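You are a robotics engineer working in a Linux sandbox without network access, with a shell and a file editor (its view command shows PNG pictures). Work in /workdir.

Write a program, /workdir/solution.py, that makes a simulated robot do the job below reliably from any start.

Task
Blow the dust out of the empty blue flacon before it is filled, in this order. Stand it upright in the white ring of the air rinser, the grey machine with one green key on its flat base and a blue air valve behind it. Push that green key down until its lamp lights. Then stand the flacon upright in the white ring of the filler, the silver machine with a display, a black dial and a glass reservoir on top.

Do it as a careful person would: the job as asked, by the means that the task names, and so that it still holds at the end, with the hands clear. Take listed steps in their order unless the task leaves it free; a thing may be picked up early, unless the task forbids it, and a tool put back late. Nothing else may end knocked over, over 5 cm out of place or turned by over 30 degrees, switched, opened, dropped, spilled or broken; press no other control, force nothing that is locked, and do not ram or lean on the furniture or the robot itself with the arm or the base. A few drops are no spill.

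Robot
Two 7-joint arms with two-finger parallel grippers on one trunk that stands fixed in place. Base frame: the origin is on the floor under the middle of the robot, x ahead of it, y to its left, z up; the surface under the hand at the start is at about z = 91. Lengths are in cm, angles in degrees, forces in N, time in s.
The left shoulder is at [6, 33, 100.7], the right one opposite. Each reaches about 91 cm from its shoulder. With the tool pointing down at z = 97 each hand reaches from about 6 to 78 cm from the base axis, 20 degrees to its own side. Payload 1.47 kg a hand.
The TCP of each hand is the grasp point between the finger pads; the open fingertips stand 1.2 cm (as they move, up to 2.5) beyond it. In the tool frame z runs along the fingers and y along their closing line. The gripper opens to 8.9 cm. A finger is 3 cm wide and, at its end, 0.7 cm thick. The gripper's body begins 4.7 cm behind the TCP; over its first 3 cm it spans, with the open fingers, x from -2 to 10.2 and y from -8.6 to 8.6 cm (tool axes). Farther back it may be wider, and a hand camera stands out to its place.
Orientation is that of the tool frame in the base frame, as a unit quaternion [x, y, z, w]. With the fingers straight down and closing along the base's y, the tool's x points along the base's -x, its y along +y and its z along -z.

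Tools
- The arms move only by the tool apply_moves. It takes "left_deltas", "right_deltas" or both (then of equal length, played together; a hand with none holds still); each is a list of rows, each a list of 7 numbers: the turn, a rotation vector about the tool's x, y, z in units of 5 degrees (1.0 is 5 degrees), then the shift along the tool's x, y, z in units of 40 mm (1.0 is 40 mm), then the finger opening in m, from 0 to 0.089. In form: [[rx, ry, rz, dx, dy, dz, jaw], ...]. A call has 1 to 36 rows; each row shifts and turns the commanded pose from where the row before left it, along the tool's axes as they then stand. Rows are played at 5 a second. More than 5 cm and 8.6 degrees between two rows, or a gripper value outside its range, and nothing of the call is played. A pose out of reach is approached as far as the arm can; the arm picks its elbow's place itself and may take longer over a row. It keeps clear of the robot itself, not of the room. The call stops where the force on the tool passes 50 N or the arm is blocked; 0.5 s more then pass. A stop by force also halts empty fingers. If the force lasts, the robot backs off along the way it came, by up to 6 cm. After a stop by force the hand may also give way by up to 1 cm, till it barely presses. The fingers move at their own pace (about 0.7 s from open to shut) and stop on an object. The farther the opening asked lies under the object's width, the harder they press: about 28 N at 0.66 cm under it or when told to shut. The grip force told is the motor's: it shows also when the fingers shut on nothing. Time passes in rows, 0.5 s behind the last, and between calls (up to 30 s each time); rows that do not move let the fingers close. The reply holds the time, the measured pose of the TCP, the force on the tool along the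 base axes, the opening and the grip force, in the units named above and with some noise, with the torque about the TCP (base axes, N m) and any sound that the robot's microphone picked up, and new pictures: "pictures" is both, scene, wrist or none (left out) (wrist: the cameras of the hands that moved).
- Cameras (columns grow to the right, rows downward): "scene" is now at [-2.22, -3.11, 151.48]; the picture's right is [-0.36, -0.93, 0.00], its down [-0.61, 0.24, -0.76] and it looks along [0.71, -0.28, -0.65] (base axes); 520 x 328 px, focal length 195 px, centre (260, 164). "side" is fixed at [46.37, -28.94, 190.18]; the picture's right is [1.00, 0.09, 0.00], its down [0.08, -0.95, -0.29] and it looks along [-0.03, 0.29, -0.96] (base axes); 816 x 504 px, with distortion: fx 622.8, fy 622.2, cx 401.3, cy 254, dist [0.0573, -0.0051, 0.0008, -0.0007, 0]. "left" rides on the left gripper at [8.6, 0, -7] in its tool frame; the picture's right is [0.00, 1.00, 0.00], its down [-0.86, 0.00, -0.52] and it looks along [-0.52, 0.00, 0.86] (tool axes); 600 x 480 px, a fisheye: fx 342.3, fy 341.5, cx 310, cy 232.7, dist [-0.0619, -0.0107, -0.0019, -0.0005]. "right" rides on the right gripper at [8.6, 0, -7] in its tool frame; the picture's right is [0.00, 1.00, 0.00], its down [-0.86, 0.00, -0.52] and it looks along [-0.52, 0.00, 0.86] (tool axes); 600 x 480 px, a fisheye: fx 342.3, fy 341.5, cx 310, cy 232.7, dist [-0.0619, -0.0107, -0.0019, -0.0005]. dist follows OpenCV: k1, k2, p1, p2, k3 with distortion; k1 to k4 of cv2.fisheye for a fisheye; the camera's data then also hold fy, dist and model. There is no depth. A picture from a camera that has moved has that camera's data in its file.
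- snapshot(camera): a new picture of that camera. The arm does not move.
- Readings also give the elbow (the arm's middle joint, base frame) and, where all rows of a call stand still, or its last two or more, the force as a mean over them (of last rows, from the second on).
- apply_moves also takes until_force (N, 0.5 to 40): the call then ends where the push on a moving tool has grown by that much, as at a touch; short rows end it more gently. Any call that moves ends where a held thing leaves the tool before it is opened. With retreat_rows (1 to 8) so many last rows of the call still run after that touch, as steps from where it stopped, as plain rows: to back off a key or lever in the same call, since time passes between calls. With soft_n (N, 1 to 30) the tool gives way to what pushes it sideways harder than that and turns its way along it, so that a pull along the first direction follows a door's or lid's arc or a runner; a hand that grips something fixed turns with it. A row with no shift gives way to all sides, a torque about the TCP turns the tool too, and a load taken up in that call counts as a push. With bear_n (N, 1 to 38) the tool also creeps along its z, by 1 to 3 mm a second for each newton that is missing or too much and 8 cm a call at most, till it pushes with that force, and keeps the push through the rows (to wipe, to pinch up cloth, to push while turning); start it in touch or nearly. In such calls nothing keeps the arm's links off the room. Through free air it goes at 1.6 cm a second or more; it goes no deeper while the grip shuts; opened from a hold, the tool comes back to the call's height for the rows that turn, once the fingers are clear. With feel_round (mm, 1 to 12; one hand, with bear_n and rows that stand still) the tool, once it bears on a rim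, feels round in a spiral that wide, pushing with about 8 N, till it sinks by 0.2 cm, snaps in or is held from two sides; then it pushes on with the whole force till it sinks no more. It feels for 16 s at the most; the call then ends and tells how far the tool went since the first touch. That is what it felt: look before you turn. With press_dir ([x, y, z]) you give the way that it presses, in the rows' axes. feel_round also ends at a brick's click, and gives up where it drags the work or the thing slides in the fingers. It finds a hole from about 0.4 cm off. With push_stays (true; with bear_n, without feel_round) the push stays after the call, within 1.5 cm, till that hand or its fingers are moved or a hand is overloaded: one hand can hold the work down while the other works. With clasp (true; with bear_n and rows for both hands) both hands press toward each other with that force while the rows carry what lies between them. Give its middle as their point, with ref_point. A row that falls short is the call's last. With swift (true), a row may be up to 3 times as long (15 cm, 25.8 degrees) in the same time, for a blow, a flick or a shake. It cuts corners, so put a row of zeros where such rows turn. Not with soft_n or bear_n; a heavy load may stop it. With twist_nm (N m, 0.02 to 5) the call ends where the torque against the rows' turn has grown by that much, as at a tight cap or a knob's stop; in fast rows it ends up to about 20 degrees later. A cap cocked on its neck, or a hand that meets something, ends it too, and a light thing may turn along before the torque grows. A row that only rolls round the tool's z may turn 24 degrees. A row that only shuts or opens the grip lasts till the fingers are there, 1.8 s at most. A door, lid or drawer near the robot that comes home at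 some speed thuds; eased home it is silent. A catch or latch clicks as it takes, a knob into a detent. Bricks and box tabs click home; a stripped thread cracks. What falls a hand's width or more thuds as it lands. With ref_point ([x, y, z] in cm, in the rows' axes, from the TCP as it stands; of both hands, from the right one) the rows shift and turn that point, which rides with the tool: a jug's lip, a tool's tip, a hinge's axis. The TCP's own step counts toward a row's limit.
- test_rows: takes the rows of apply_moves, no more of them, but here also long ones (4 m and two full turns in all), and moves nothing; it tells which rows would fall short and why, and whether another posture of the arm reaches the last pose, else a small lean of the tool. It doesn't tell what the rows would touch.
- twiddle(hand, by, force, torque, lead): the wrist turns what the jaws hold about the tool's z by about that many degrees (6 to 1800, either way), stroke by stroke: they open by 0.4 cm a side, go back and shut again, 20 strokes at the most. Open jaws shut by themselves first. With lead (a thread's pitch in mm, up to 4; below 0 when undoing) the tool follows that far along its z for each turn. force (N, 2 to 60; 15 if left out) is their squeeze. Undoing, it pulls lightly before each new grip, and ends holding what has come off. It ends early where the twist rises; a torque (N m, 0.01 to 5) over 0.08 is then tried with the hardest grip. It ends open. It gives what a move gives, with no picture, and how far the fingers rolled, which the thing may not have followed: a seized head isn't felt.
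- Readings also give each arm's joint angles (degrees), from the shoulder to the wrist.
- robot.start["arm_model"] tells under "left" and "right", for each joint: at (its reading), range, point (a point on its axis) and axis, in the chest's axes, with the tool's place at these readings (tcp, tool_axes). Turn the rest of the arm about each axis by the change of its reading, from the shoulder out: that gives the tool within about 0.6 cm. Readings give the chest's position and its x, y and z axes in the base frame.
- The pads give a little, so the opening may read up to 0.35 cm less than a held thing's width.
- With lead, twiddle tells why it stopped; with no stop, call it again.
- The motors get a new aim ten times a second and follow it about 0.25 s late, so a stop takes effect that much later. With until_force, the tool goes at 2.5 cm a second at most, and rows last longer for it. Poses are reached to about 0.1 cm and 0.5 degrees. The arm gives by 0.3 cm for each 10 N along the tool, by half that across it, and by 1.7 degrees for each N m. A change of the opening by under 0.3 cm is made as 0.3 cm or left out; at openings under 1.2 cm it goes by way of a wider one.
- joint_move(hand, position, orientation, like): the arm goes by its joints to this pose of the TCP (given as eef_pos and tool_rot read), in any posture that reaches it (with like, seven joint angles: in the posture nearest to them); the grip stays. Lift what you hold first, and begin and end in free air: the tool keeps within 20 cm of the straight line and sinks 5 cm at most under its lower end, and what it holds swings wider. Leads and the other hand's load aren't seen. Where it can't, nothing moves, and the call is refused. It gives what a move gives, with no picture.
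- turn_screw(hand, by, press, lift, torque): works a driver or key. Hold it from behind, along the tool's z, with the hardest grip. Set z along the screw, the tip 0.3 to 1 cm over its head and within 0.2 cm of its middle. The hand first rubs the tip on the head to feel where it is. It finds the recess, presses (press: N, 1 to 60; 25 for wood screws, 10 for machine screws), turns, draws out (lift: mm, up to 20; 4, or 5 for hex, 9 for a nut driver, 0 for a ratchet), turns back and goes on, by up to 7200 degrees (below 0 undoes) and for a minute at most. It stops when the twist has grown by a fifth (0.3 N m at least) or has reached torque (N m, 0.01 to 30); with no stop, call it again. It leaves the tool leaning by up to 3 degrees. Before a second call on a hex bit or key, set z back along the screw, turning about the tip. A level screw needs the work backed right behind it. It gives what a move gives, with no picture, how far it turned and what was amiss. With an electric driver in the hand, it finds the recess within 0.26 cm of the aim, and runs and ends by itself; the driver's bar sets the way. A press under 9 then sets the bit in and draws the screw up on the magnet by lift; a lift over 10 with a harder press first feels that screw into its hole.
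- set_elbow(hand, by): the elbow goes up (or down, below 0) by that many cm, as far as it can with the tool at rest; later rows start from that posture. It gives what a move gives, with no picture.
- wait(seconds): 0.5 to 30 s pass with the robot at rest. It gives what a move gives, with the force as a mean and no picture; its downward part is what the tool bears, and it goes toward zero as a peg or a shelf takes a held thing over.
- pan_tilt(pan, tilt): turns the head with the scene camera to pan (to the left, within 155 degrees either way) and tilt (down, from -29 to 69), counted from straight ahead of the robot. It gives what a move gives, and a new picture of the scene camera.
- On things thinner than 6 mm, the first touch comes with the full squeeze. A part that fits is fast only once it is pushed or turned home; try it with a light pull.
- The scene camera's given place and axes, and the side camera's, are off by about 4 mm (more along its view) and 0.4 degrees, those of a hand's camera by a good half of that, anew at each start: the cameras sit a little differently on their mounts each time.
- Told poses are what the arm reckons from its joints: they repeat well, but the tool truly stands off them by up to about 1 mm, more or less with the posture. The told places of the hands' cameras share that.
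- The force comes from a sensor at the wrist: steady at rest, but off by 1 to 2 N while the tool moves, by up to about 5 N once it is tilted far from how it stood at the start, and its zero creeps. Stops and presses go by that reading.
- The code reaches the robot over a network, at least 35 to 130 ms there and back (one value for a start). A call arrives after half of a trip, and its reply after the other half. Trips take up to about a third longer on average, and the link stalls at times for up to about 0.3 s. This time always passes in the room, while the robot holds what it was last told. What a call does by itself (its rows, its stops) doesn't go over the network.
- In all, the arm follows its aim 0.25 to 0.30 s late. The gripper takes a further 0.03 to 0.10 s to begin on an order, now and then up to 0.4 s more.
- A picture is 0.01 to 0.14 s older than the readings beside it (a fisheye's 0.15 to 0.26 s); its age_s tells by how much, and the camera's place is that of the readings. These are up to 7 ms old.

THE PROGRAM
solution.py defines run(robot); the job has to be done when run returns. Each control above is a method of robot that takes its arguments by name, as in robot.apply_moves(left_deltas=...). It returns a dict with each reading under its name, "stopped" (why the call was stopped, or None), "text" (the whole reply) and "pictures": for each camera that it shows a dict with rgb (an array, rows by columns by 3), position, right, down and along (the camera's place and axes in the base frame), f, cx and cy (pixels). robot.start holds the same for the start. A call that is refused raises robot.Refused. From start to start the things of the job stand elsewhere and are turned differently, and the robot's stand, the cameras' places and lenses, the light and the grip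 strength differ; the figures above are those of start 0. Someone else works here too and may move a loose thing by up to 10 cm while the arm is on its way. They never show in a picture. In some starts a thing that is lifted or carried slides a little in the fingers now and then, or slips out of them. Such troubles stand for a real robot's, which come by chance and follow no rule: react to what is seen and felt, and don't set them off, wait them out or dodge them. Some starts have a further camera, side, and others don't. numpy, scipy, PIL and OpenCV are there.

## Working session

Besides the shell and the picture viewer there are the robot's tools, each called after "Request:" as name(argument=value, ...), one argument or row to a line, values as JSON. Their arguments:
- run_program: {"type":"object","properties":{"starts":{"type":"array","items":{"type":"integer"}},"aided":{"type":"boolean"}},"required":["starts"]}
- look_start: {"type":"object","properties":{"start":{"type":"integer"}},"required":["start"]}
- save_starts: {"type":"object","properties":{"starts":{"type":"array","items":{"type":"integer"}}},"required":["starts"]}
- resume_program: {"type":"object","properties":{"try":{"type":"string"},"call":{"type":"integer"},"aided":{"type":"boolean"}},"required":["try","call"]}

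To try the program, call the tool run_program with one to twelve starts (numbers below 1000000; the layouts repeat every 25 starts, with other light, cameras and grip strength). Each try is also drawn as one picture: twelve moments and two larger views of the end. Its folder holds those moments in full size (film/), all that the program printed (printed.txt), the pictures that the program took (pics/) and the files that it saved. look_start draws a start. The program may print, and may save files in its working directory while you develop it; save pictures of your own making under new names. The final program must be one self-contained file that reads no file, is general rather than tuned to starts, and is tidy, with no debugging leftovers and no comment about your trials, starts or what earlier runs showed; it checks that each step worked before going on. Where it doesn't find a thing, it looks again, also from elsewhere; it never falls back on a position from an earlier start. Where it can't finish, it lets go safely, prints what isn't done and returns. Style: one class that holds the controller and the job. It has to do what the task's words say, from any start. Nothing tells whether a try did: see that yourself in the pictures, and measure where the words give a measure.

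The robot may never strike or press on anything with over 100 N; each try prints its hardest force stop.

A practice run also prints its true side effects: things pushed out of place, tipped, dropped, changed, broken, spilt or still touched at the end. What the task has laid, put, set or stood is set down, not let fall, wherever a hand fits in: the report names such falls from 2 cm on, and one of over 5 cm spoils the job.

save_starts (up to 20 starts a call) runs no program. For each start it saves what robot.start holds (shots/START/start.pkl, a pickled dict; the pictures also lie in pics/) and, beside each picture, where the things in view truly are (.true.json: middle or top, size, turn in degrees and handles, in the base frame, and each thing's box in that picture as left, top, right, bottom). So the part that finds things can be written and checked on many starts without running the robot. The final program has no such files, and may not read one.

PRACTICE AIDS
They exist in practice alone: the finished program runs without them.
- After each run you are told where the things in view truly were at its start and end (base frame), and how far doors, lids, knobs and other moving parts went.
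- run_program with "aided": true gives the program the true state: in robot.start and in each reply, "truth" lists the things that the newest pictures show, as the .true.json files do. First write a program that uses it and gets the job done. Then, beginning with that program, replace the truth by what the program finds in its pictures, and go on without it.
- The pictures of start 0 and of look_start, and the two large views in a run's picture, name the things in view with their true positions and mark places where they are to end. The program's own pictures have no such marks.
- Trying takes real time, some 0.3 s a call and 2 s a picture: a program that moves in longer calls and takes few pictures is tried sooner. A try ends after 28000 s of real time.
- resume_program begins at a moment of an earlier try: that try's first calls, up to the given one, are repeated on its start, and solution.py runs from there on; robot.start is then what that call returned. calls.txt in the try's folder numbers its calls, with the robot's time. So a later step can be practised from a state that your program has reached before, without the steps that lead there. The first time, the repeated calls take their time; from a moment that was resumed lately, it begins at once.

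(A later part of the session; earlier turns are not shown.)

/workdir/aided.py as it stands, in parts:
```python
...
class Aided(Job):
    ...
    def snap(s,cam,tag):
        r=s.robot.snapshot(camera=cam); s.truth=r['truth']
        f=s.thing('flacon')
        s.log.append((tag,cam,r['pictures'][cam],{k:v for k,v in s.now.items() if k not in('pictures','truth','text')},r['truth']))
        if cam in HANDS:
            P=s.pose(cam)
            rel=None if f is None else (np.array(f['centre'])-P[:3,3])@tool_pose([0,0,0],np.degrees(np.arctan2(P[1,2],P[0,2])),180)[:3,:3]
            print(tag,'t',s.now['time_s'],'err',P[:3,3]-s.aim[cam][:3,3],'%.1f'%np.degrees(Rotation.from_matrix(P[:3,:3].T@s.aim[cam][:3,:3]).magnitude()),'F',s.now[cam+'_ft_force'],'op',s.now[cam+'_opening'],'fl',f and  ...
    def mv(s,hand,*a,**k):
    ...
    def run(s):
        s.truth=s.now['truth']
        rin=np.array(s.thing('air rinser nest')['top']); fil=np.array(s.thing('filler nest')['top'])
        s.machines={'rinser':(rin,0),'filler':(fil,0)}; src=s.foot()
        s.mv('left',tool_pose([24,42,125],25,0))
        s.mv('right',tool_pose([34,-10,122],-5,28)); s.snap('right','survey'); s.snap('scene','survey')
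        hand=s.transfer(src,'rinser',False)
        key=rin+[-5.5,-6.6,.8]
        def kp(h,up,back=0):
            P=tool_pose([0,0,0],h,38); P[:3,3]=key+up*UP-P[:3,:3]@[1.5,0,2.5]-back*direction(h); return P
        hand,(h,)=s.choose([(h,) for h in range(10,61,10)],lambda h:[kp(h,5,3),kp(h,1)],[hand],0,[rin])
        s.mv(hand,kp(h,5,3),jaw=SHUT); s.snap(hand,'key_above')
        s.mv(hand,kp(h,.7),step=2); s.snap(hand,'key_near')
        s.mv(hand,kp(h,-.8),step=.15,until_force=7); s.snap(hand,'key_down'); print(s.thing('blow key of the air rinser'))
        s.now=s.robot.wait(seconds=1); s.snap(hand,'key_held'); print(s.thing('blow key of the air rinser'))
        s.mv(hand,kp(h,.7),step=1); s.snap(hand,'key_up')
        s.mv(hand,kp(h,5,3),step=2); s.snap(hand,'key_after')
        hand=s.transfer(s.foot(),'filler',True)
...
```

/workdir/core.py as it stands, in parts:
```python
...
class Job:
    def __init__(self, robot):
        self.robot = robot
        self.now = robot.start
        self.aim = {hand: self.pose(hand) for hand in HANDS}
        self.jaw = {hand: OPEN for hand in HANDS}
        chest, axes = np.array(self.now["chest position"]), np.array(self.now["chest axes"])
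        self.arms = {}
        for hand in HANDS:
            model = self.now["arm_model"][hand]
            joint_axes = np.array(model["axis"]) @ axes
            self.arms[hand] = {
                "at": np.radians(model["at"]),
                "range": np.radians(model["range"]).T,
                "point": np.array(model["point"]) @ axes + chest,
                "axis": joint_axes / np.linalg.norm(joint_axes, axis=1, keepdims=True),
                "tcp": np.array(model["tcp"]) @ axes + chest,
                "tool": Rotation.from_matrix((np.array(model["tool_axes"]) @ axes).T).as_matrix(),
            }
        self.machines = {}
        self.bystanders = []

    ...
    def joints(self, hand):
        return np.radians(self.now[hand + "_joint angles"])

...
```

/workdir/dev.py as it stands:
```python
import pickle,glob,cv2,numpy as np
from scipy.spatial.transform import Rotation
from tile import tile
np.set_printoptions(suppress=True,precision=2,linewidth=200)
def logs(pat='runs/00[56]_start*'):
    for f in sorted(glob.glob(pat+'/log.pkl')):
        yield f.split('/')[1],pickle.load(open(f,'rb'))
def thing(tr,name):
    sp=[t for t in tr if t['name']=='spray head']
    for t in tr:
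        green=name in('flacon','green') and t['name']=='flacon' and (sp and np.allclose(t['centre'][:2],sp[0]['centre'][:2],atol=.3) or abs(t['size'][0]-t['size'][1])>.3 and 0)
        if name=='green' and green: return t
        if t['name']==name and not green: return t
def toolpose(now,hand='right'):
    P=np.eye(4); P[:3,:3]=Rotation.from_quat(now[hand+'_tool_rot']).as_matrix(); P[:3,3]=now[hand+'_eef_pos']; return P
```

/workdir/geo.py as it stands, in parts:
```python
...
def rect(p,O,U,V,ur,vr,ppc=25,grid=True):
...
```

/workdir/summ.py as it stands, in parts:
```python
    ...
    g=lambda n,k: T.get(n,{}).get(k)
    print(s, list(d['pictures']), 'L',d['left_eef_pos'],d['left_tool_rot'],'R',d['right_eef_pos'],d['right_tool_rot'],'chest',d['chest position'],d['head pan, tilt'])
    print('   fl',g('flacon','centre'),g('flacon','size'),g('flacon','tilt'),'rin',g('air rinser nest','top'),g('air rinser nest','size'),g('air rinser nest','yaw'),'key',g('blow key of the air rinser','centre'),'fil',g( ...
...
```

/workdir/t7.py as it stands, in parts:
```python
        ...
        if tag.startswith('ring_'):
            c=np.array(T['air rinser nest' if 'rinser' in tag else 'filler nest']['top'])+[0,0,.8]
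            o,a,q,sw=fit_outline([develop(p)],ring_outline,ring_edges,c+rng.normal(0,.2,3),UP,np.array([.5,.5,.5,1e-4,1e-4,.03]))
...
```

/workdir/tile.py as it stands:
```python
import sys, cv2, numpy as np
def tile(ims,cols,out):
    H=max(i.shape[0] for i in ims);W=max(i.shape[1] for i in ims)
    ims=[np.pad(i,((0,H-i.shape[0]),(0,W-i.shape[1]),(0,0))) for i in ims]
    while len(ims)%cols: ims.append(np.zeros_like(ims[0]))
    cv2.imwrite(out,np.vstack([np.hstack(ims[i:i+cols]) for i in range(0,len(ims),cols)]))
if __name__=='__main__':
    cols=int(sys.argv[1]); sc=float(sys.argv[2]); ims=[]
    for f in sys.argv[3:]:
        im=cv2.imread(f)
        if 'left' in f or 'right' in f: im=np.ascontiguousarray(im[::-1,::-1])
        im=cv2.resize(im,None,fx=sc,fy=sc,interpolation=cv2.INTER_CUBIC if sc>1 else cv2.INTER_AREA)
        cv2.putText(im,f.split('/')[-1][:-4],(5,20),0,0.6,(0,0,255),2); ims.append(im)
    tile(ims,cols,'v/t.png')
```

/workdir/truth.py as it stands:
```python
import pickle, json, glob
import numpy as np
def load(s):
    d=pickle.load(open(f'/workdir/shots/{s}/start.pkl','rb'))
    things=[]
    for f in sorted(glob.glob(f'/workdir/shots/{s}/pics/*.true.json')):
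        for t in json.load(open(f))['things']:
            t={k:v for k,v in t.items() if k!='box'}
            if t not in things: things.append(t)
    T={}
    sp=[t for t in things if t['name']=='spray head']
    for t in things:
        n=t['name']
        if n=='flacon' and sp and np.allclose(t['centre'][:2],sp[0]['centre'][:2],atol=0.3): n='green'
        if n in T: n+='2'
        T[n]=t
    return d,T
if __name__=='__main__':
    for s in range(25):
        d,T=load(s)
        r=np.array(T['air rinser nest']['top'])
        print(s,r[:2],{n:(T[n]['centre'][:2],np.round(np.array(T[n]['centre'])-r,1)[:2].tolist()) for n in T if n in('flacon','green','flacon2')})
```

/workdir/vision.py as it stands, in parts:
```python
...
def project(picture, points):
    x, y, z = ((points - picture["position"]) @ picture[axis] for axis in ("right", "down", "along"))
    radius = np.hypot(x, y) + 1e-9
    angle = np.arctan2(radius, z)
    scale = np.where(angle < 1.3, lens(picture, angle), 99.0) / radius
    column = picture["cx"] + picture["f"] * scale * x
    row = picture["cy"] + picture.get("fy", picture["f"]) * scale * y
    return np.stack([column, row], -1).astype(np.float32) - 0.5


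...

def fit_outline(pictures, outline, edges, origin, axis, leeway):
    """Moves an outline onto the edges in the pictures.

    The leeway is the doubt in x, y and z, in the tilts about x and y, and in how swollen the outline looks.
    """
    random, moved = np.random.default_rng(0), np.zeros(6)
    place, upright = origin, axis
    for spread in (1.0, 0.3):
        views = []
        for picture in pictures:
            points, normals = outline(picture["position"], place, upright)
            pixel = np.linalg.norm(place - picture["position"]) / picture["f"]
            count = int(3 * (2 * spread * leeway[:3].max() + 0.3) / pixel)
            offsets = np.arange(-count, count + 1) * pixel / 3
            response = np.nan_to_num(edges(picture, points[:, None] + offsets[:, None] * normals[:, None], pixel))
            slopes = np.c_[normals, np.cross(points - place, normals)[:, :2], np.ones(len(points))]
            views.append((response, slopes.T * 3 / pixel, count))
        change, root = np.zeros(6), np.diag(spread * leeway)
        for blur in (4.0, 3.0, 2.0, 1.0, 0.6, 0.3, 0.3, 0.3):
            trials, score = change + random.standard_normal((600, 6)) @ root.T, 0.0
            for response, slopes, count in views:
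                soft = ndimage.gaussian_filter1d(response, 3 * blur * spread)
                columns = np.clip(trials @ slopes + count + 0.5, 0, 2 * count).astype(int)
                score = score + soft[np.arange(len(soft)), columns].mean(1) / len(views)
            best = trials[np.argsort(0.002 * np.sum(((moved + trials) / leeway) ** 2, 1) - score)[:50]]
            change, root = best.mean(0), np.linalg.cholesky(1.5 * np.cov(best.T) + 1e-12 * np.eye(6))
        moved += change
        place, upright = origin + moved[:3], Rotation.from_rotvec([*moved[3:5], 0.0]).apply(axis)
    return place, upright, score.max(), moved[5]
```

View /workdir/v/t.png

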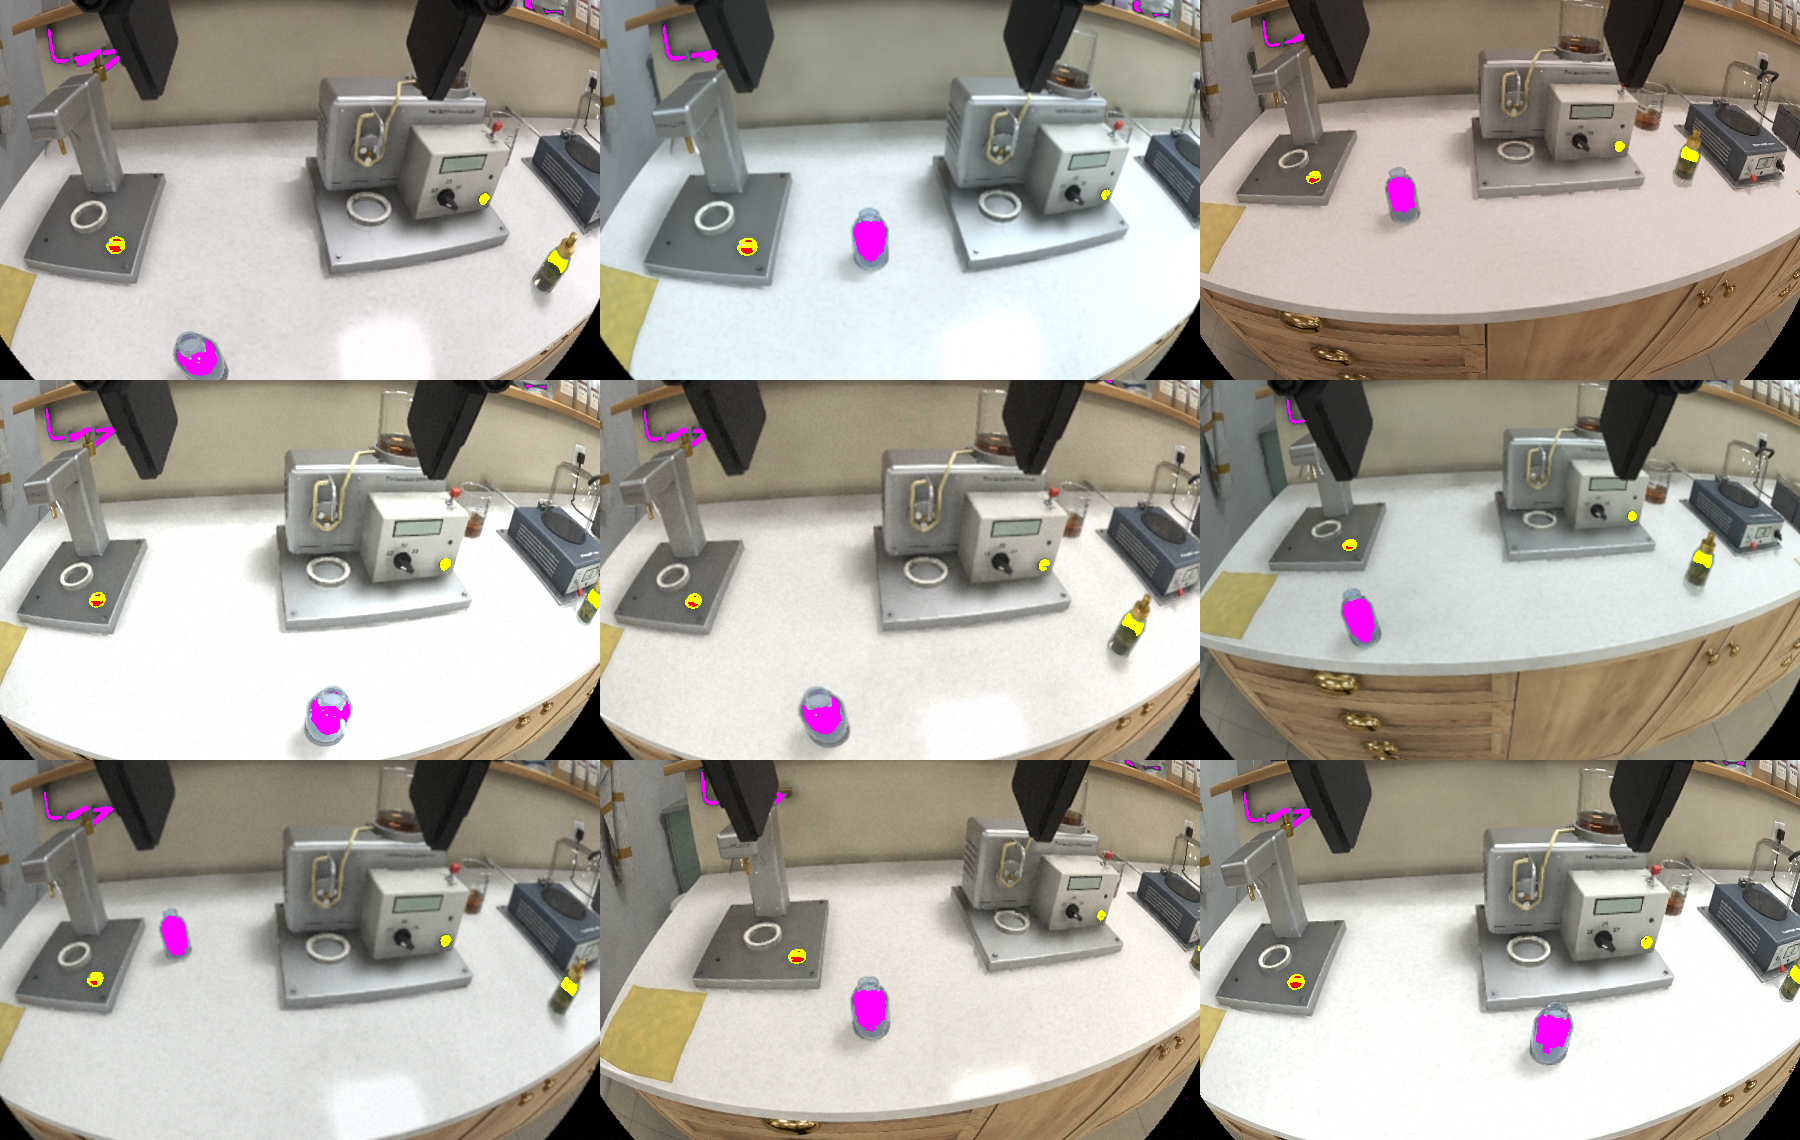

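```bash
cd /workdir && cat > l1.py <<'E'
from dev import *
from vision import *
from geo import rect
from truth import load
ims=[];D=[]
for run,L in logs():
    T={}
    for l in L:
        for t in l[4]: T.setdefault(t['name'],t)
    seat=np.array(T['air rinser nest']['top'])
    for tag,cam,p,now,tr in L:
        if cam!='right': continue
        Pz=toolpose(now); D.append((p['position']-Pz[:3,3])@Pz[:3,:3])
        if tag in('key_near','key_held'):
            im=rect(p,seat+[-5.5,6.6,0],[0,-1,0],[1,0,0],(-2.5,2.5),(-2.5,2.5),30,False)
            cv2.putText(im,'%d'%np.degrees(np.arctan2(Pz[1,2],Pz[0,2])).round(),(3,14),0,.5,(0,0,255),1); ims.append(im)
D=np.array(D); print(D.mean(0),D.std(0),np.abs(D-np.median(D,0)).max(0))
tile(ims,10,'v/t.png')
A=np.array([[*load(s)[0]['left_eef_pos'],*load(s)[0]['right_eef_pos']] for s in range(25)]); print(A.min(0),A.max(0))
print(T['air rinser nest'],T['fill key of the flacon filler'])
E
python l1.py
```

```text
[ 8.57 -0.01 -7.03] [0.02 0.03 0.03] [0.13 0.09 0.07]
[ 25.18  12.23 119.08  29.39 -23.26 116.8 ] [ 40.57  22.2  129.46  40.01  -3.94 128.9 ]
{'name': 'air rinser nest', 'top': [62.0, 23.0, 93.0], 'size': [4.9, 4.9], 'yaw': -90.0} {'name': 'fill key of the flacon filler', 'centre': [58.6, -35.5, 95.8], 'handles': [[58.2, -35.5, 95.8]], 'moves': 'slides', 'axis': [1.0, 0.0, 0.0], 'now': -0.0, 'shut_open': [0.0, 0.3]}
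```

View /workdir/v/t.png

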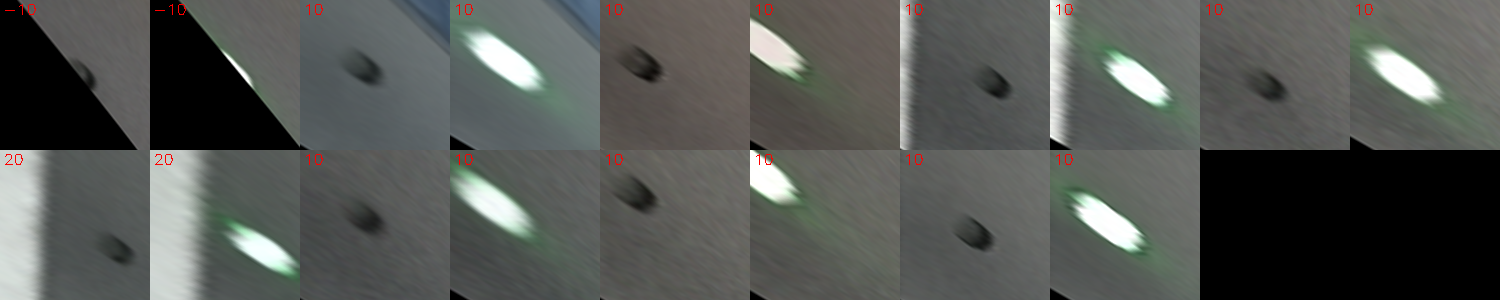

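```bash
cd /workdir && cat > main.py <<'E'
"""Stands the blue flacon in the air rinser, blows it out and stands it in the filler.

Lengths are in cm and angles in degrees. Poses are 4 x 4 matrices in the base frame; a flacon's pose has its
origin in the middle of the foot and z along its axis. The hand takes the flacon from the side, so that it
fits under the nozzles and the hand's camera keeps the whole flacon in view. Ring and held flacon are measured
by the same camera at the same attitude, so that an error in the camera's mount cancels.
"""
import cv2
import numpy as np
from scipy import ndimage
from scipy.spatial.transform import Rotation

SIDES = {"left": 1, "right": -1}
UP = np.array([0.0, 0.0, 1.0])
TURNS = np.radians(np.arange(0, 360, 5))
CIRCLE = np.c_[np.cos(TURNS), np.sin(TURNS), 0 * TURNS]

# Heights of the counter and of the machines' base plates; sizes of the rings and the flacon (radius, height).
COUNTER, PLATE = 91.0, 93.0
RING_INNER, RING_OUTER, RING_HEIGHT = 2.39, 3.12, 0.8
FLACON_BODY = [(1.85, 0.0), (2.17, 0.34), (2.17, 5.18), (1.85, 6.08), (1.12, 6.65)]
FLACON_NECK = [(1.12, 6.65), (1.12, 7.8)]

# Each machine as seen from the floor of its ring, x into the machine: its green key, and the room that it
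# and its surroundings take up as boxes (x, y and z limits, corner radius), the base plate first.
KEYS = {"rinser": np.array([-5.5, -6.6, 0.55]), "filler": np.array([-3.6, -17.5, 2.8])}
LAMP = np.array([-5.5, 6.6, 0.15])
SHAPES = {
    "rinser": [
        (-10.0, 12.0, -10.0, 10.0, -2.0, 0.3, 0.0),
        (6.0, 11.0, -3.0, 3.0, 0.0, 19.0, 0.0),
        (-2.7, 11.0, -2.7, 2.7, 15.0, 19.0, 0.7),
        (-3.0, 3.0, -3.0, 3.0, 12.0, 15.0, 3.0),
        (11.0, 30.0, -2.0, 2.0, 15.0, 22.0, 0.0),
        (-6.8, -4.2, -7.9, -5.3, 0.0, 0.8, 1.3),
        (-29.5, 35.0, -190.0, 30.0, -93.0, -2.0, 0.0),
        (22.0, 60.0, -190.0, 30.0, -2.0, 60.0, 0.0),
    ],
    "filler": [
        (-9.0, 15.0, -21.0, 6.7, -2.0, 0.3, 0.0),
        (5.3, 14.5, -20.0, 5.0, 0.0, 14.5, 0.0),
        (3.5, 6.0, -2.3, 2.3, 4.5, 13.5, 0.0),
        (-0.3, 5.0, -0.3, 0.3, 9.1, 13.8, 0.0),
        (-3.0, 6.0, -19.7, -5.3, 0.0, 11.0, 0.0),
        (-5.5, -3.0, -19.0, -8.0, 1.0, 6.5, 0.0),
        (-1.5, 2.0, -19.0, -17.0, 11.0, 14.5, 0.0),
        (5.5, 15.0, -19.0, -9.5, 14.0, 28.0, 4.7),
        (-17.0, 25.0, -90.0, -36.0, -2.0, 10.0, 0.0),
        (0.0, 25.0, -90.0, -21.0, -2.0, 22.0, 0.0),
    ],
}

# The grasp: the tool's lean from straight down, and where the TCP lies on the flacon.
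LEAN, GRIP_HEIGHT, GRIP_AHEAD = 53.0, 5.0, 1.2
OPEN, NARROW, LOOSE, GRIP, SHUT = 0.089, 0.07, 0.058, 0.036, 0.0
# Ways up to a standing flacon, as stations (back, up) with a look at each.
FROM_ABOVE = [(7.0, 10.0), (2.5, 7.0), (1.5, 4.5), (0.7, 2.0), (0.0, 0.0)]
FROM_AHEAD = [(10.0, 8.0), (8.5, 4.0), (7.0, 0.8), (3.5, 0.4), (0.0, 0.0)]
RING_VIEW = (5.0, 7.0)
# The flacon is carried along a lane in front of the plates, halts on the plate, then passes between rim and nozzle.
LANE, PORCH, CARRY_HEIGHT, PASS_HEIGHT = 13.5, 6.3, 1.5, 1.05
# Places for the hand's camera to search from (x, y outward, z, heading outward, lean), and for the idle hand.
LOOKOUTS = [(34, 10, 122, 5, 28), (33, 10, 122, 5, 3), (32, 22, 122, 35, 22), (34, -4, 122, -15, 18)]
PARK = (24, 42, 125, 25, 0)
ATTEMPTS = 10


def unit(vectors):
    return vectors / np.linalg.norm(vectors, axis=-1, keepdims=True)


def direction(heading):
    return np.array([np.cos(np.radians(heading)), np.sin(np.radians(heading)), 0.0])


def bearing(vector):
    return np.degrees(np.arctan2(vector[1], vector[0]))


def frame(position, heading=0.0, pitch=0.0):
    pose = np.eye(4)
    pose[:3, :3] = Rotation.from_euler("ZY", [heading, pitch], degrees=True).as_matrix()
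    pose[:3, 3] = position
    return pose


def place(pose, points):
    return np.asarray(points) @ pose[:3, :3].T + pose[:3, 3]


def shifted(pose, by):
    return frame(by) @ pose


def station(foot, heading, back=0.0, up=0.0):
    """The tool's pose for a grasp of a flacon that stands at foot, drawn back and raised."""
    return frame(foot - (GRIP_AHEAD + back) * direction(heading) + (GRIP_HEIGHT + up) * UP, heading, 180 - LEAN)


def hand_spheres(opening):
    """The hand with its camera as spheres (x, y, z, radius) in the tool frame."""
    half = 50 * opening
    quarter = [
        (0.9, half + 0.4, 2.0, 0.5), (0.9, half + 0.65, 0.0, 0.65), (0.6, half + 1.0, -1.6, 0.8),
        (0.0, 3.4 + 0.85 * half, -3.2, 0.8), (0.0, 4.9 + 0.7 * half, -3.4 - 0.66 * half, 0.8),
        (1.5, 4.0, -5.4, 1.0), (1.5, 0.0, -5.4, 1.0), (0.0, 2.0, -9.0, 3.1), (0.0, 1.5, -12.5, 3.6),
    ]
    spheres = {(sx * x, sy * y, z, r) for x, y, z, r in quarter for sx in (1, -1) for sy in (1, -1)}
    spheres |= {(-5.4, y, z, 0.0) for y in (-1.6, -0.8, 0.0, 0.8, 1.6) for z in (-7.7, -9.5, -11.3)}
    spheres |= {(x, y, z, 0.0) for x, z in ((9.0, -6.4), (10.7, -8.1), (9.2, -9.6)) for y in (-1.3, 1.3)}
    spheres |= {(6.0, 0.0, -9.8, 0.7), (0.0, 0.0, -17.0, 5.5), (0.0, 0.0, -23.0, 5.5)}
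    return np.array(sorted(spheres))


def lens(picture, angle):
    """How far from the picture's centre, in focal lengths, a ray at this angle to the view falls."""
    if picture.get("model") == "fisheye":
        return angle * np.polyval([*picture["dist"][::-1], 1.0], angle ** 2)
    return np.tan(angle)


def camera_pose(picture):
    pose = frame(picture["position"])
    pose[:3, :3] = Rotation.from_matrix(np.c_[picture["right"], picture["down"], picture["along"]]).as_matrix()
    return pose


def sample(picture, layer, points):
    """A layer of the picture at a two-dimensional array of points; NaN outside the picture."""
    x, y, z = ((points - picture["position"]) @ picture[axis] for axis in ("right", "down", "along"))
    radius = np.hypot(x, y) + 1e-9
    angle = np.arctan2(radius, z)
    scale = np.where(angle < 1.3, lens(picture, angle), 20.0) / radius
    columns = picture["cx"] - 0.5 + picture["f"] * scale * x
    rows = picture["cy"] - 0.5 + picture.get("fy", picture["f"]) * scale * y
    return cv2.remap(picture[layer], np.float32(columns), np.float32(rows), cv2.INTER_LINEAR, borderValue=np.nan)


def develop(picture):
    """Adds the layers that the searches work on: logarithmic brightness and white-balanced tints."""
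    logs = np.log(cv2.GaussianBlur(picture["rgb"].astype(np.float32), (0, 0), 0.7) + 12)
    red, green, blue = logs.transpose(2, 0, 1)
    bright = green >= np.percentile(green, 60)
    cast = np.float32(np.percentile((blue - red)[bright], 70))
    neutral = bright & (np.abs(blue - red - cast) < 0.04)
    green, blue = green - np.median((green - red)[neutral]), blue - cast
    return {**picture, "light": logs.mean(2), "red": red.copy(), "green": green - np.maximum(red, blue),
            "blue": np.minimum(blue - red, 3 * (blue - green) + 0.15)}


def patches(picture, layer, threshold, height):
    """The patches of a tint, taken to lie at this height: the middle and the area of each."""
    _, _, stats, centres = cv2.connectedComponentsWithStats(np.uint8(picture[layer] > threshold))
    angles = np.linspace(0, 1.3, 200)
    for (column, row), pixels in zip(centres[1:], stats[1:, cv2.CC_STAT_AREA]):
        sideways = ((column + 0.5 - picture["cx"]) / picture["f"] * picture["right"] + 1e-9
                    + (row + 0.5 - picture["cy"]) / picture.get("fy", picture["f"]) * picture["down"])
        angle = np.interp(np.linalg.norm(sideways), lens(picture, angles), angles)
        ray = np.cos(angle) * picture["along"] + np.sin(angle) * unit(sideways)
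        distance = (height - picture["position"][2]) / min(ray[2], -1e-6)
        if pixels >= 6 and 5 < distance < 130:
            yield picture["position"] + distance * ray, pixels * (distance / picture["f"]) ** 2


def flacon_outline(eye):
    """Points on the flacon's outline as seen from the eye, and their outward normals, in the flacon's frame."""
    view = unit(4 * UP - eye)
    sideways = unit(np.cross(view, UP) + 1e-9)
    screen = np.array([sideways, np.cross(view, sideways)])

    def flat(rays):
        return np.float32(rays @ screen.T / (rays @ view)[:, None])

    parts = [np.concatenate([radius * CIRCLE + height * UP - eye for radius, height in profile])
             for profile in (FLACON_BODY, FLACON_NECK)]
    hulls = [part[cv2.convexHull(flat(part), returnPoints=False).ravel()] for part in parts]
    points, normals = [], []
    for hull, other in zip(hulls, map(flat, hulls[::-1])):
        loop = np.r_[hull, hull[:1]]
        run = np.r_[0, np.cumsum(np.linalg.norm(np.diff(loop, axis=0), axis=1))]
        rays = np.stack([np.interp(np.arange(0, run[-1], 0.15), run, column) for column in loop.T], 1)
        outward = unit(np.cross(np.roll(rays, -1, 0) - np.roll(rays, 1, 0), rays))
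        free = [cv2.pointPolygonTest(other, point, False) < 0 for point in flat(rays + 0.2 * outward).tolist()]
        points.append(rays[free] + eye)
        normals.append(outward[free])
    return np.concatenate(points), np.concatenate(normals)


def ring_outline(eye):
    """Points on both edges of a ring's top, and the normals that lead off it, in the frame of its floor."""
    points = np.r_[RING_OUTER * CIRCLE, RING_INNER * CIRCLE] + RING_HEIGHT * UP
    return points, unit(np.cross(np.cross(UP, np.r_[CIRCLE, -CIRCLE]), eye - points))


def flacon_edges(picture, lines, pixel):
    """How much each point of lines across the outline looks like the outermost edge of blue glass."""
    def outward(values, by):
        return ndimage.shift(values, (0, -round(3 * by / pixel)), order=0, mode="nearest")

    slope = np.abs(ndimage.gaussian_filter1d(sample(picture, "light", lines), 1.5, order=1))
    edge = slope / (slope + 0.01)
    further = np.mean([outward(edge, count * pixel) for count in (3.0, 4.5, 6.0)], 0)
    blue = ndimage.gaussian_filter1d(sample(picture, "blue", lines), 3.0)
    inside, outside, beyond = (outward(blue, by) / 0.15 for by in (-0.15, 0.08, 0.25))
    return edge - 0.6 * further + 0.3 * np.tanh(inside - outside) - 0.25 * np.tanh(np.abs(outside - beyond))


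def ring_edges(picture, lines, _):
    """How much each point of lines across the outline looks like the edge of a white face."""
    fall = -ndimage.gaussian_filter1d(sample(picture, "red", lines), 1.5, order=1)
    return fall / (np.abs(fall) + 0.033)


def fit_outline(picture, outline, edges, guess, leeway, hidden_below=-np.inf):
    """Moves an outline onto the picture's edges by a narrowing search; gives the pose and how well it fits.

    The leeway is the doubt along the guess's x, y and z, in its tilts about x and y (radians), and in how
    much blur swells the outline.
    """
    random, pose, moved, leeway = np.random.default_rng(0), guess, np.zeros(6), np.array(leeway) + 1e-4
    for spread in (1.0, 0.3):
        eye = place(np.linalg.inv(pose), picture["position"])
        points, normals = outline(eye)
        shown = place(pose, points)[:, 2] > hidden_below
        points, normals = points[shown], normals[shown]
        pixel = np.linalg.norm(eye) / picture["f"]
        count = int(3 * (2 * spread * leeway[:3].max() + 0.4) / pixel) + 20
        lines = points[:, None] + np.arange(-count, count + 1)[:, None] * pixel / 3 * normals[:, None]
        response = np.nan_to_num(edges(picture, place(pose, lines), pixel))
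        slopes = np.c_[normals, np.cross(points, normals)[:, :2], np.ones(len(points))].T * 3 / pixel
        change, root = np.zeros(6), np.diag(spread * leeway)
        for blur in (12.0, 9.0, 6.0, 3.0, 2.0, 1.0, 1.0, 1.0):
            trials = change + random.standard_normal((600, 6)) @ root.T
            columns = np.clip(trials @ slopes + count + 0.5, 0, 2 * count).astype(int)
            score = ndimage.gaussian_filter1d(response, blur * spread)[np.arange(len(points)), columns].mean(1)
            best = trials[np.argsort(0.002 * np.sum(((moved + trials) / leeway) ** 2, 1) - score)[:50]]
            change, root = best.mean(0), np.linalg.cholesky(1.5 * np.cov(best.T) + 1e-12 * np.eye(6))
        moved = np.r_[moved[:5] + change[:5], 0.0]
        pose = guess @ frame(moved[:3])
        pose[:3, :3] = pose[:3, :3] @ Rotation.from_rotvec([*moved[3:5], 0.0]).as_matrix()
    return pose, score.max()


def find_rings(picture):
    """The floors of the white rings in a picture, the clearest first."""
    xs, ys = np.meshgrid(np.arange(25, 105, 0.25), np.arange(-65, 65, 0.25), indexing="ij")
    grid = np.stack([xs, ys, np.full_like(xs, PLATE + RING_HEIGHT)], -1)
    top = sample(picture, "red", grid)

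    def around(radius):
        return np.array([np.roll(top, np.int32(np.round(-4 * radius * way[:2])), (0, 1)) for way in CIRCLE[::3]])

    contrast = np.sort(np.nan_to_num(around(2.75) - (around(1.7) + around(3.8)) / 2, nan=-1.0), 0)[4]
    peaks = (contrast == ndimage.maximum_filter(contrast, 25)) & (contrast > 0.03)
    guesses = grid[peaks][np.argsort(-contrast[peaks])[:5]] - RING_HEIGHT * UP
    fits = [fit_outline(picture, ring_outline, ring_edges, frame(guess), (0.3, 0.3, 0, 0, 0, 0.08)) for guess in guesses]
    return [pose[:3, 3] for pose, score in sorted(fits, key=lambda fit: -fit[1]) if score > 0.25]


def find_machine(picture, name, seat):
    """The pose of the named machine if its green key lies by this ring, else None."""
    key = KEYS[name]
    offsets = [middle - seat for middle, area in patches(picture, "green", 0.15, seat[2] + key[2]) if 0.8 < area < 6]
    offsets = [offset for offset in offsets if abs(bearing(offset) - bearing(key)) < 45]
    misses = [abs(np.linalg.norm(offset) - np.linalg.norm(key)) for offset in offsets]
    if min(misses, default=np.inf) > 1.5:
        return None
    return frame(seat, bearing(offsets[np.argmin(misses)]) - bearing(key))


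class Job:
    """The controller of the working arm, and the job that it does."""

    def __init__(self, robot):
        self.robot = robot
        self.now = robot.start
        self.arms = {hand: self.read_arm(hand) for hand in SIDES}
        self.hand, self.aim, self.jaw = None, None, OPEN
        self.machines = {}  # name: pose of the floor of its ring
        self.ring_headings = {}  # name: heading at which the working hand has measured the ring
        self.bystanders = []
        self.flacon = None  # its pose, where that is known
        self.holds = []  # its latest poses in the camera's frame, while it is held
        self.refuge = None  # where a held flacon can be set down
        self.blown = False

    # Moving

    def pose(self, hand):
        pose = frame(self.now[hand + "_eef_pos"])
        pose[:3, :3] = Rotation.from_quat(self.now[hand + "_tool_rot"]).as_matrix()
        return pose

    def heading(self):
        return bearing(self.aim[:3, 1]) - 90

    def post(self, x, y, z, heading, lean):
        """A pose given with y and heading toward the working hand's own side."""
        return frame([x, SIDES[self.hand] * y, z], SIDES[self.hand] * heading, 180 - lean)

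    def play(self, rows, **options):
        for first in range(0, len(rows), 36):
            self.now = self.robot.apply_moves(**{self.hand + "_deltas": rows[first:first + 36]}, **options)
            if self.now["stopped"]:
                self.aim = self.pose(self.hand)
                return False
        return True

    def try_move(self, *poses, step=4.0, **options):
        """Goes through the poses in straight lines, step cm a row; False if the move was stopped."""
        rows = []
        for pose in poses:
            axes, shift = self.aim[:3, :3], pose[:3, 3] - self.aim[:3, 3]
            turn = Rotation.from_matrix(axes.T @ pose[:3, :3]).as_rotvec(degrees=True)
            count = int(max(np.linalg.norm(shift) / step, np.linalg.norm(turn) / min(7.0, 2.5 * step))) + 1
            for part in np.arange(count) / count:
                turned = axes @ Rotation.from_rotvec(turn * part, degrees=True).as_matrix()
                rows.append([*(turn / count / 5).tolist(), *(shift @ turned / count / 4).tolist(), self.jaw])
            self.aim = pose
        return self.play(rows + [[0.0] * 6 + [self.jaw]], **options)

    def move(self, *poses, **options):
        if not self.try_move(*poses, **options):
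            raise RuntimeError(f"a move was stopped ({self.now['stopped']})")
        if np.linalg.norm(self.pose(self.hand)[:3, 3] - self.aim[:3, 3]) > 1.0:
            self.aim = self.pose(self.hand)
            raise RuntimeError("a move fell short")

    def set_jaw(self, opening):
        self.jaw = opening
        self.play([[0.0] * 6 + [opening]] * 2)

    def go(self, goal):
        """Takes the empty hand to a pose, directly or by a detour."""
        detours = [np.array([-back, 0.0, lift]) for back, lift in ((0, 0), (0, 6), (8, 0), (8, 6), (16, 0), (14, 12))]
        routes = [[shifted(self.aim, by), shifted(goal, by), goal] for by in detours]
        self.move(*routes[self.choose(routes, [self.jaw] * 3, self.obstacles(self.flacon))])

    def use(self, hand):
        """Parks the other hand and makes this one the working hand."""
        for self.hand in sorted(SIDES, key=lambda name: name == hand):
            self.aim, self.jaw = self.pose(self.hand), OPEN
            self.go(self.post(*(LOOKOUTS[0] if self.hand == hand else PARK)))
        self.ring_headings = {}

    # Rehearsing moves on a model of the arm

    def read_arm(self, hand):
        model, chest, axes = self.now["arm_model"][hand], self.now["chest position"], np.array(self.now["chest axes"])
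        return {
            "at": np.radians(model["at"]),
            "range": np.radians(model["range"]).T,
            "point": np.array(model["point"]) @ axes + chest,
            "axis": unit(np.array(model["axis"]) @ axes),
            "tcp": np.array(model["tcp"]) @ axes + chest,
            "tool": Rotation.from_matrix((np.array(model["tool_axes"]) @ axes).T).as_matrix(),
        }

    def chain(self, hand, joints):
        """For each set of joint angles: the TCP, the tool's axes, and a point and the axis of each joint."""
        arm = self.arms[hand]
        turns = Rotation.from_rotvec(((joints - arm["at"])[..., None] * arm["axis"]).reshape(-1, 3))
        turns = turns.as_matrix().reshape(-1, 7, 3, 3)
        turn, shift, points, axes = np.tile(np.eye(3), (len(joints), 1, 1)), np.zeros((len(joints), 3)), [], []
        for index in range(7):
            points.append(turn @ arm["point"][index] + shift)
            axes.append(turn @ arm["axis"][index])
            turn = turn @ turns[:, index]
            shift = points[-1] - turn @ arm["point"][index]
        return turn @ arm["tcp"] + shift, turn @ arm["tool"], np.stack(points, 1), np.stack(axes, 1)

    def spheres(self, hand, joints, opening):
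        """Elbow, forearm and hand as spheres: their centres for each set of joint angles, and their radii."""
        tcp, tool, points, axes = self.chain(hand, joints)
        elbow, wrist, forearm = points[:, 3], points[:, 4], axes[:, 4]
        corner = wrist + forearm * np.sum((elbow - wrist) * forearm, 1, keepdims=True)
        links = np.stack([elbow] + [corner + (wrist - corner) * part for part in np.linspace(0, 1, 5)], 1)
        shape = hand_spheres(opening)
        centres = np.concatenate([links, tcp[:, None] + shape[:, :3] @ tool.transpose(0, 2, 1)], 1)
        return centres, np.r_[9.0, [7.0] * 5, shape[:, 3]]

    def obstacles(self, flacon=None):
        """What the working arm keeps clear of, as boxes: middle, half sizes, corner radius and heading."""
        blocks = [[*(foot + 5 * UP), 3.0, 3.0, 5.0, 3.0, 0.0] for foot in self.bystanders]
        if flacon is not None:
            blocks += [[*place(flacon, height * UP), 2.3, 2.3, 2.2, 2.3, 0.0] for height in (2.2, 5.6)]
        for name, machine in self.machines.items():
            for *limits, radius in SHAPES[name]:
                low, high = np.reshape(limits, (3, 2)).T
                blocks.append([*place(machine, (low + high) / 2), *(high - low) / 2, radius, bearing(machine[:3, 0])])
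        blocks += [[*(arm["point"][0] - 20 * UP), 7.0, 7.0, 27.0, 7.0, 0.0] for arm in self.arms.values()]
        other = next(hand for hand in SIDES if hand != self.hand)
        centres, radii = self.spheres(other, np.radians([self.now[other + "_joint angles"]]), OPEN)
        blocks += [[*centre, *[radius] * 4, 0.0] for centre, radius in zip(centres[0], radii) if radius > 3]
        return np.array(blocks)

    def clearance(self, joints, opening, blocks):
        centres, radii = self.spheres(self.hand, joints, opening)
        x, y, z = np.float32(centres[:, :, None] - blocks[:, :3]).transpose(3, 0, 1, 2)
        half_x, half_y, half_z, corner, heading = np.float32(blocks[:, 3:]).T
        cos, sin = np.cos(np.radians(heading)), np.sin(np.radians(heading))
        along, aside = np.abs(x * cos + y * sin) - half_x + corner, np.abs(y * cos - x * sin) - half_y + corner
        flat, high = np.hypot(np.maximum(along, 0), np.maximum(aside, 0)) - corner, np.abs(z) - half_z
        gap = np.hypot(np.maximum(flat, 0), np.maximum(high, 0)) + np.minimum(np.maximum(flat, high), 0)
        return (gap.min(2) - radii).min(1)

    def rehearse(self, routes, openings, blocks):
        """For each route: the least room round the arm, its strain near a limit, and how far its joints turn."""
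        low, high = self.arms[self.hand]["range"]
        joints = np.tile(np.radians(self.now[self.hand + "_joint angles"]), (len(routes), 1))
        here = np.tile(self.aim, (len(routes), 1, 1))
        room, strain, travel = np.full(len(routes), np.inf), np.zeros(len(routes)), np.zeros(len(routes))
        for goal, opening in zip(np.swapaxes(routes, 0, 1), openings):
            shift = goal[:, :3, 3] - here[:, :3, 3]
            turn = Rotation.from_matrix(here[:, :3, :3].transpose(0, 2, 1) @ goal[:, :3, :3]).as_rotvec()
            count = int(max(np.linalg.norm(shift, axis=1).max() / 2.5, np.linalg.norm(turn, axis=1).max() / 0.1)) + 1
            for part in np.arange(1, count + 1) / count:
                wanted = here[:, :3, :3] @ Rotation.from_rotvec(turn * part).as_matrix()
                for _ in range(3):
                    tcp, tool, points, axes = self.chain(self.hand, joints)
                    twist = Rotation.from_matrix(wanted @ tool.transpose(0, 2, 1)).as_rotvec()
                    error = np.c_[here[:, :3, 3] + shift * part - tcp, 30 * twist]
                    jacobian = np.concatenate([np.cross(axes, tcp[:, None] - points), 30 * axes], 2)
                    gram = jacobian.transpose(0, 2, 1) @ jacobian + 0.2 * np.eye(6)
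                    change = np.clip((jacobian @ np.linalg.solve(gram, error[..., None]))[..., 0], -0.3, 0.3)
                    joints = np.clip(joints + change, low, high)
                    travel += np.linalg.norm(change, axis=1)
                room = np.minimum(room, self.clearance(joints, opening, blocks))
                room = np.where(np.linalg.norm(error, axis=1) > 0.15, np.minimum(room, -5.0), room)
                to_limit = np.degrees(np.minimum(joints - low, high - joints).min(1))
                span = np.linalg.norm(points[:, 4] - points[:, 0], axis=1)
                strain = np.maximum.reduce([strain, (20 - to_limit) / 18, (span - 60) / 4, (32 - span) / 10])
            here = goal
        return room, strain, travel

    def choose(self, routes, openings, blocks):
        """The index of the roomiest and easiest route."""
        room, strain, travel = self.rehearse(routes, openings, blocks)
        best = np.argmin(20 * (room < 0.3) - 3 * np.minimum(room, 1.2) + 2 * strain ** 2 + 0.1 * travel)
        if room[best] < -0.3:
            raise LookupError("the arm finds no free way")
        return best

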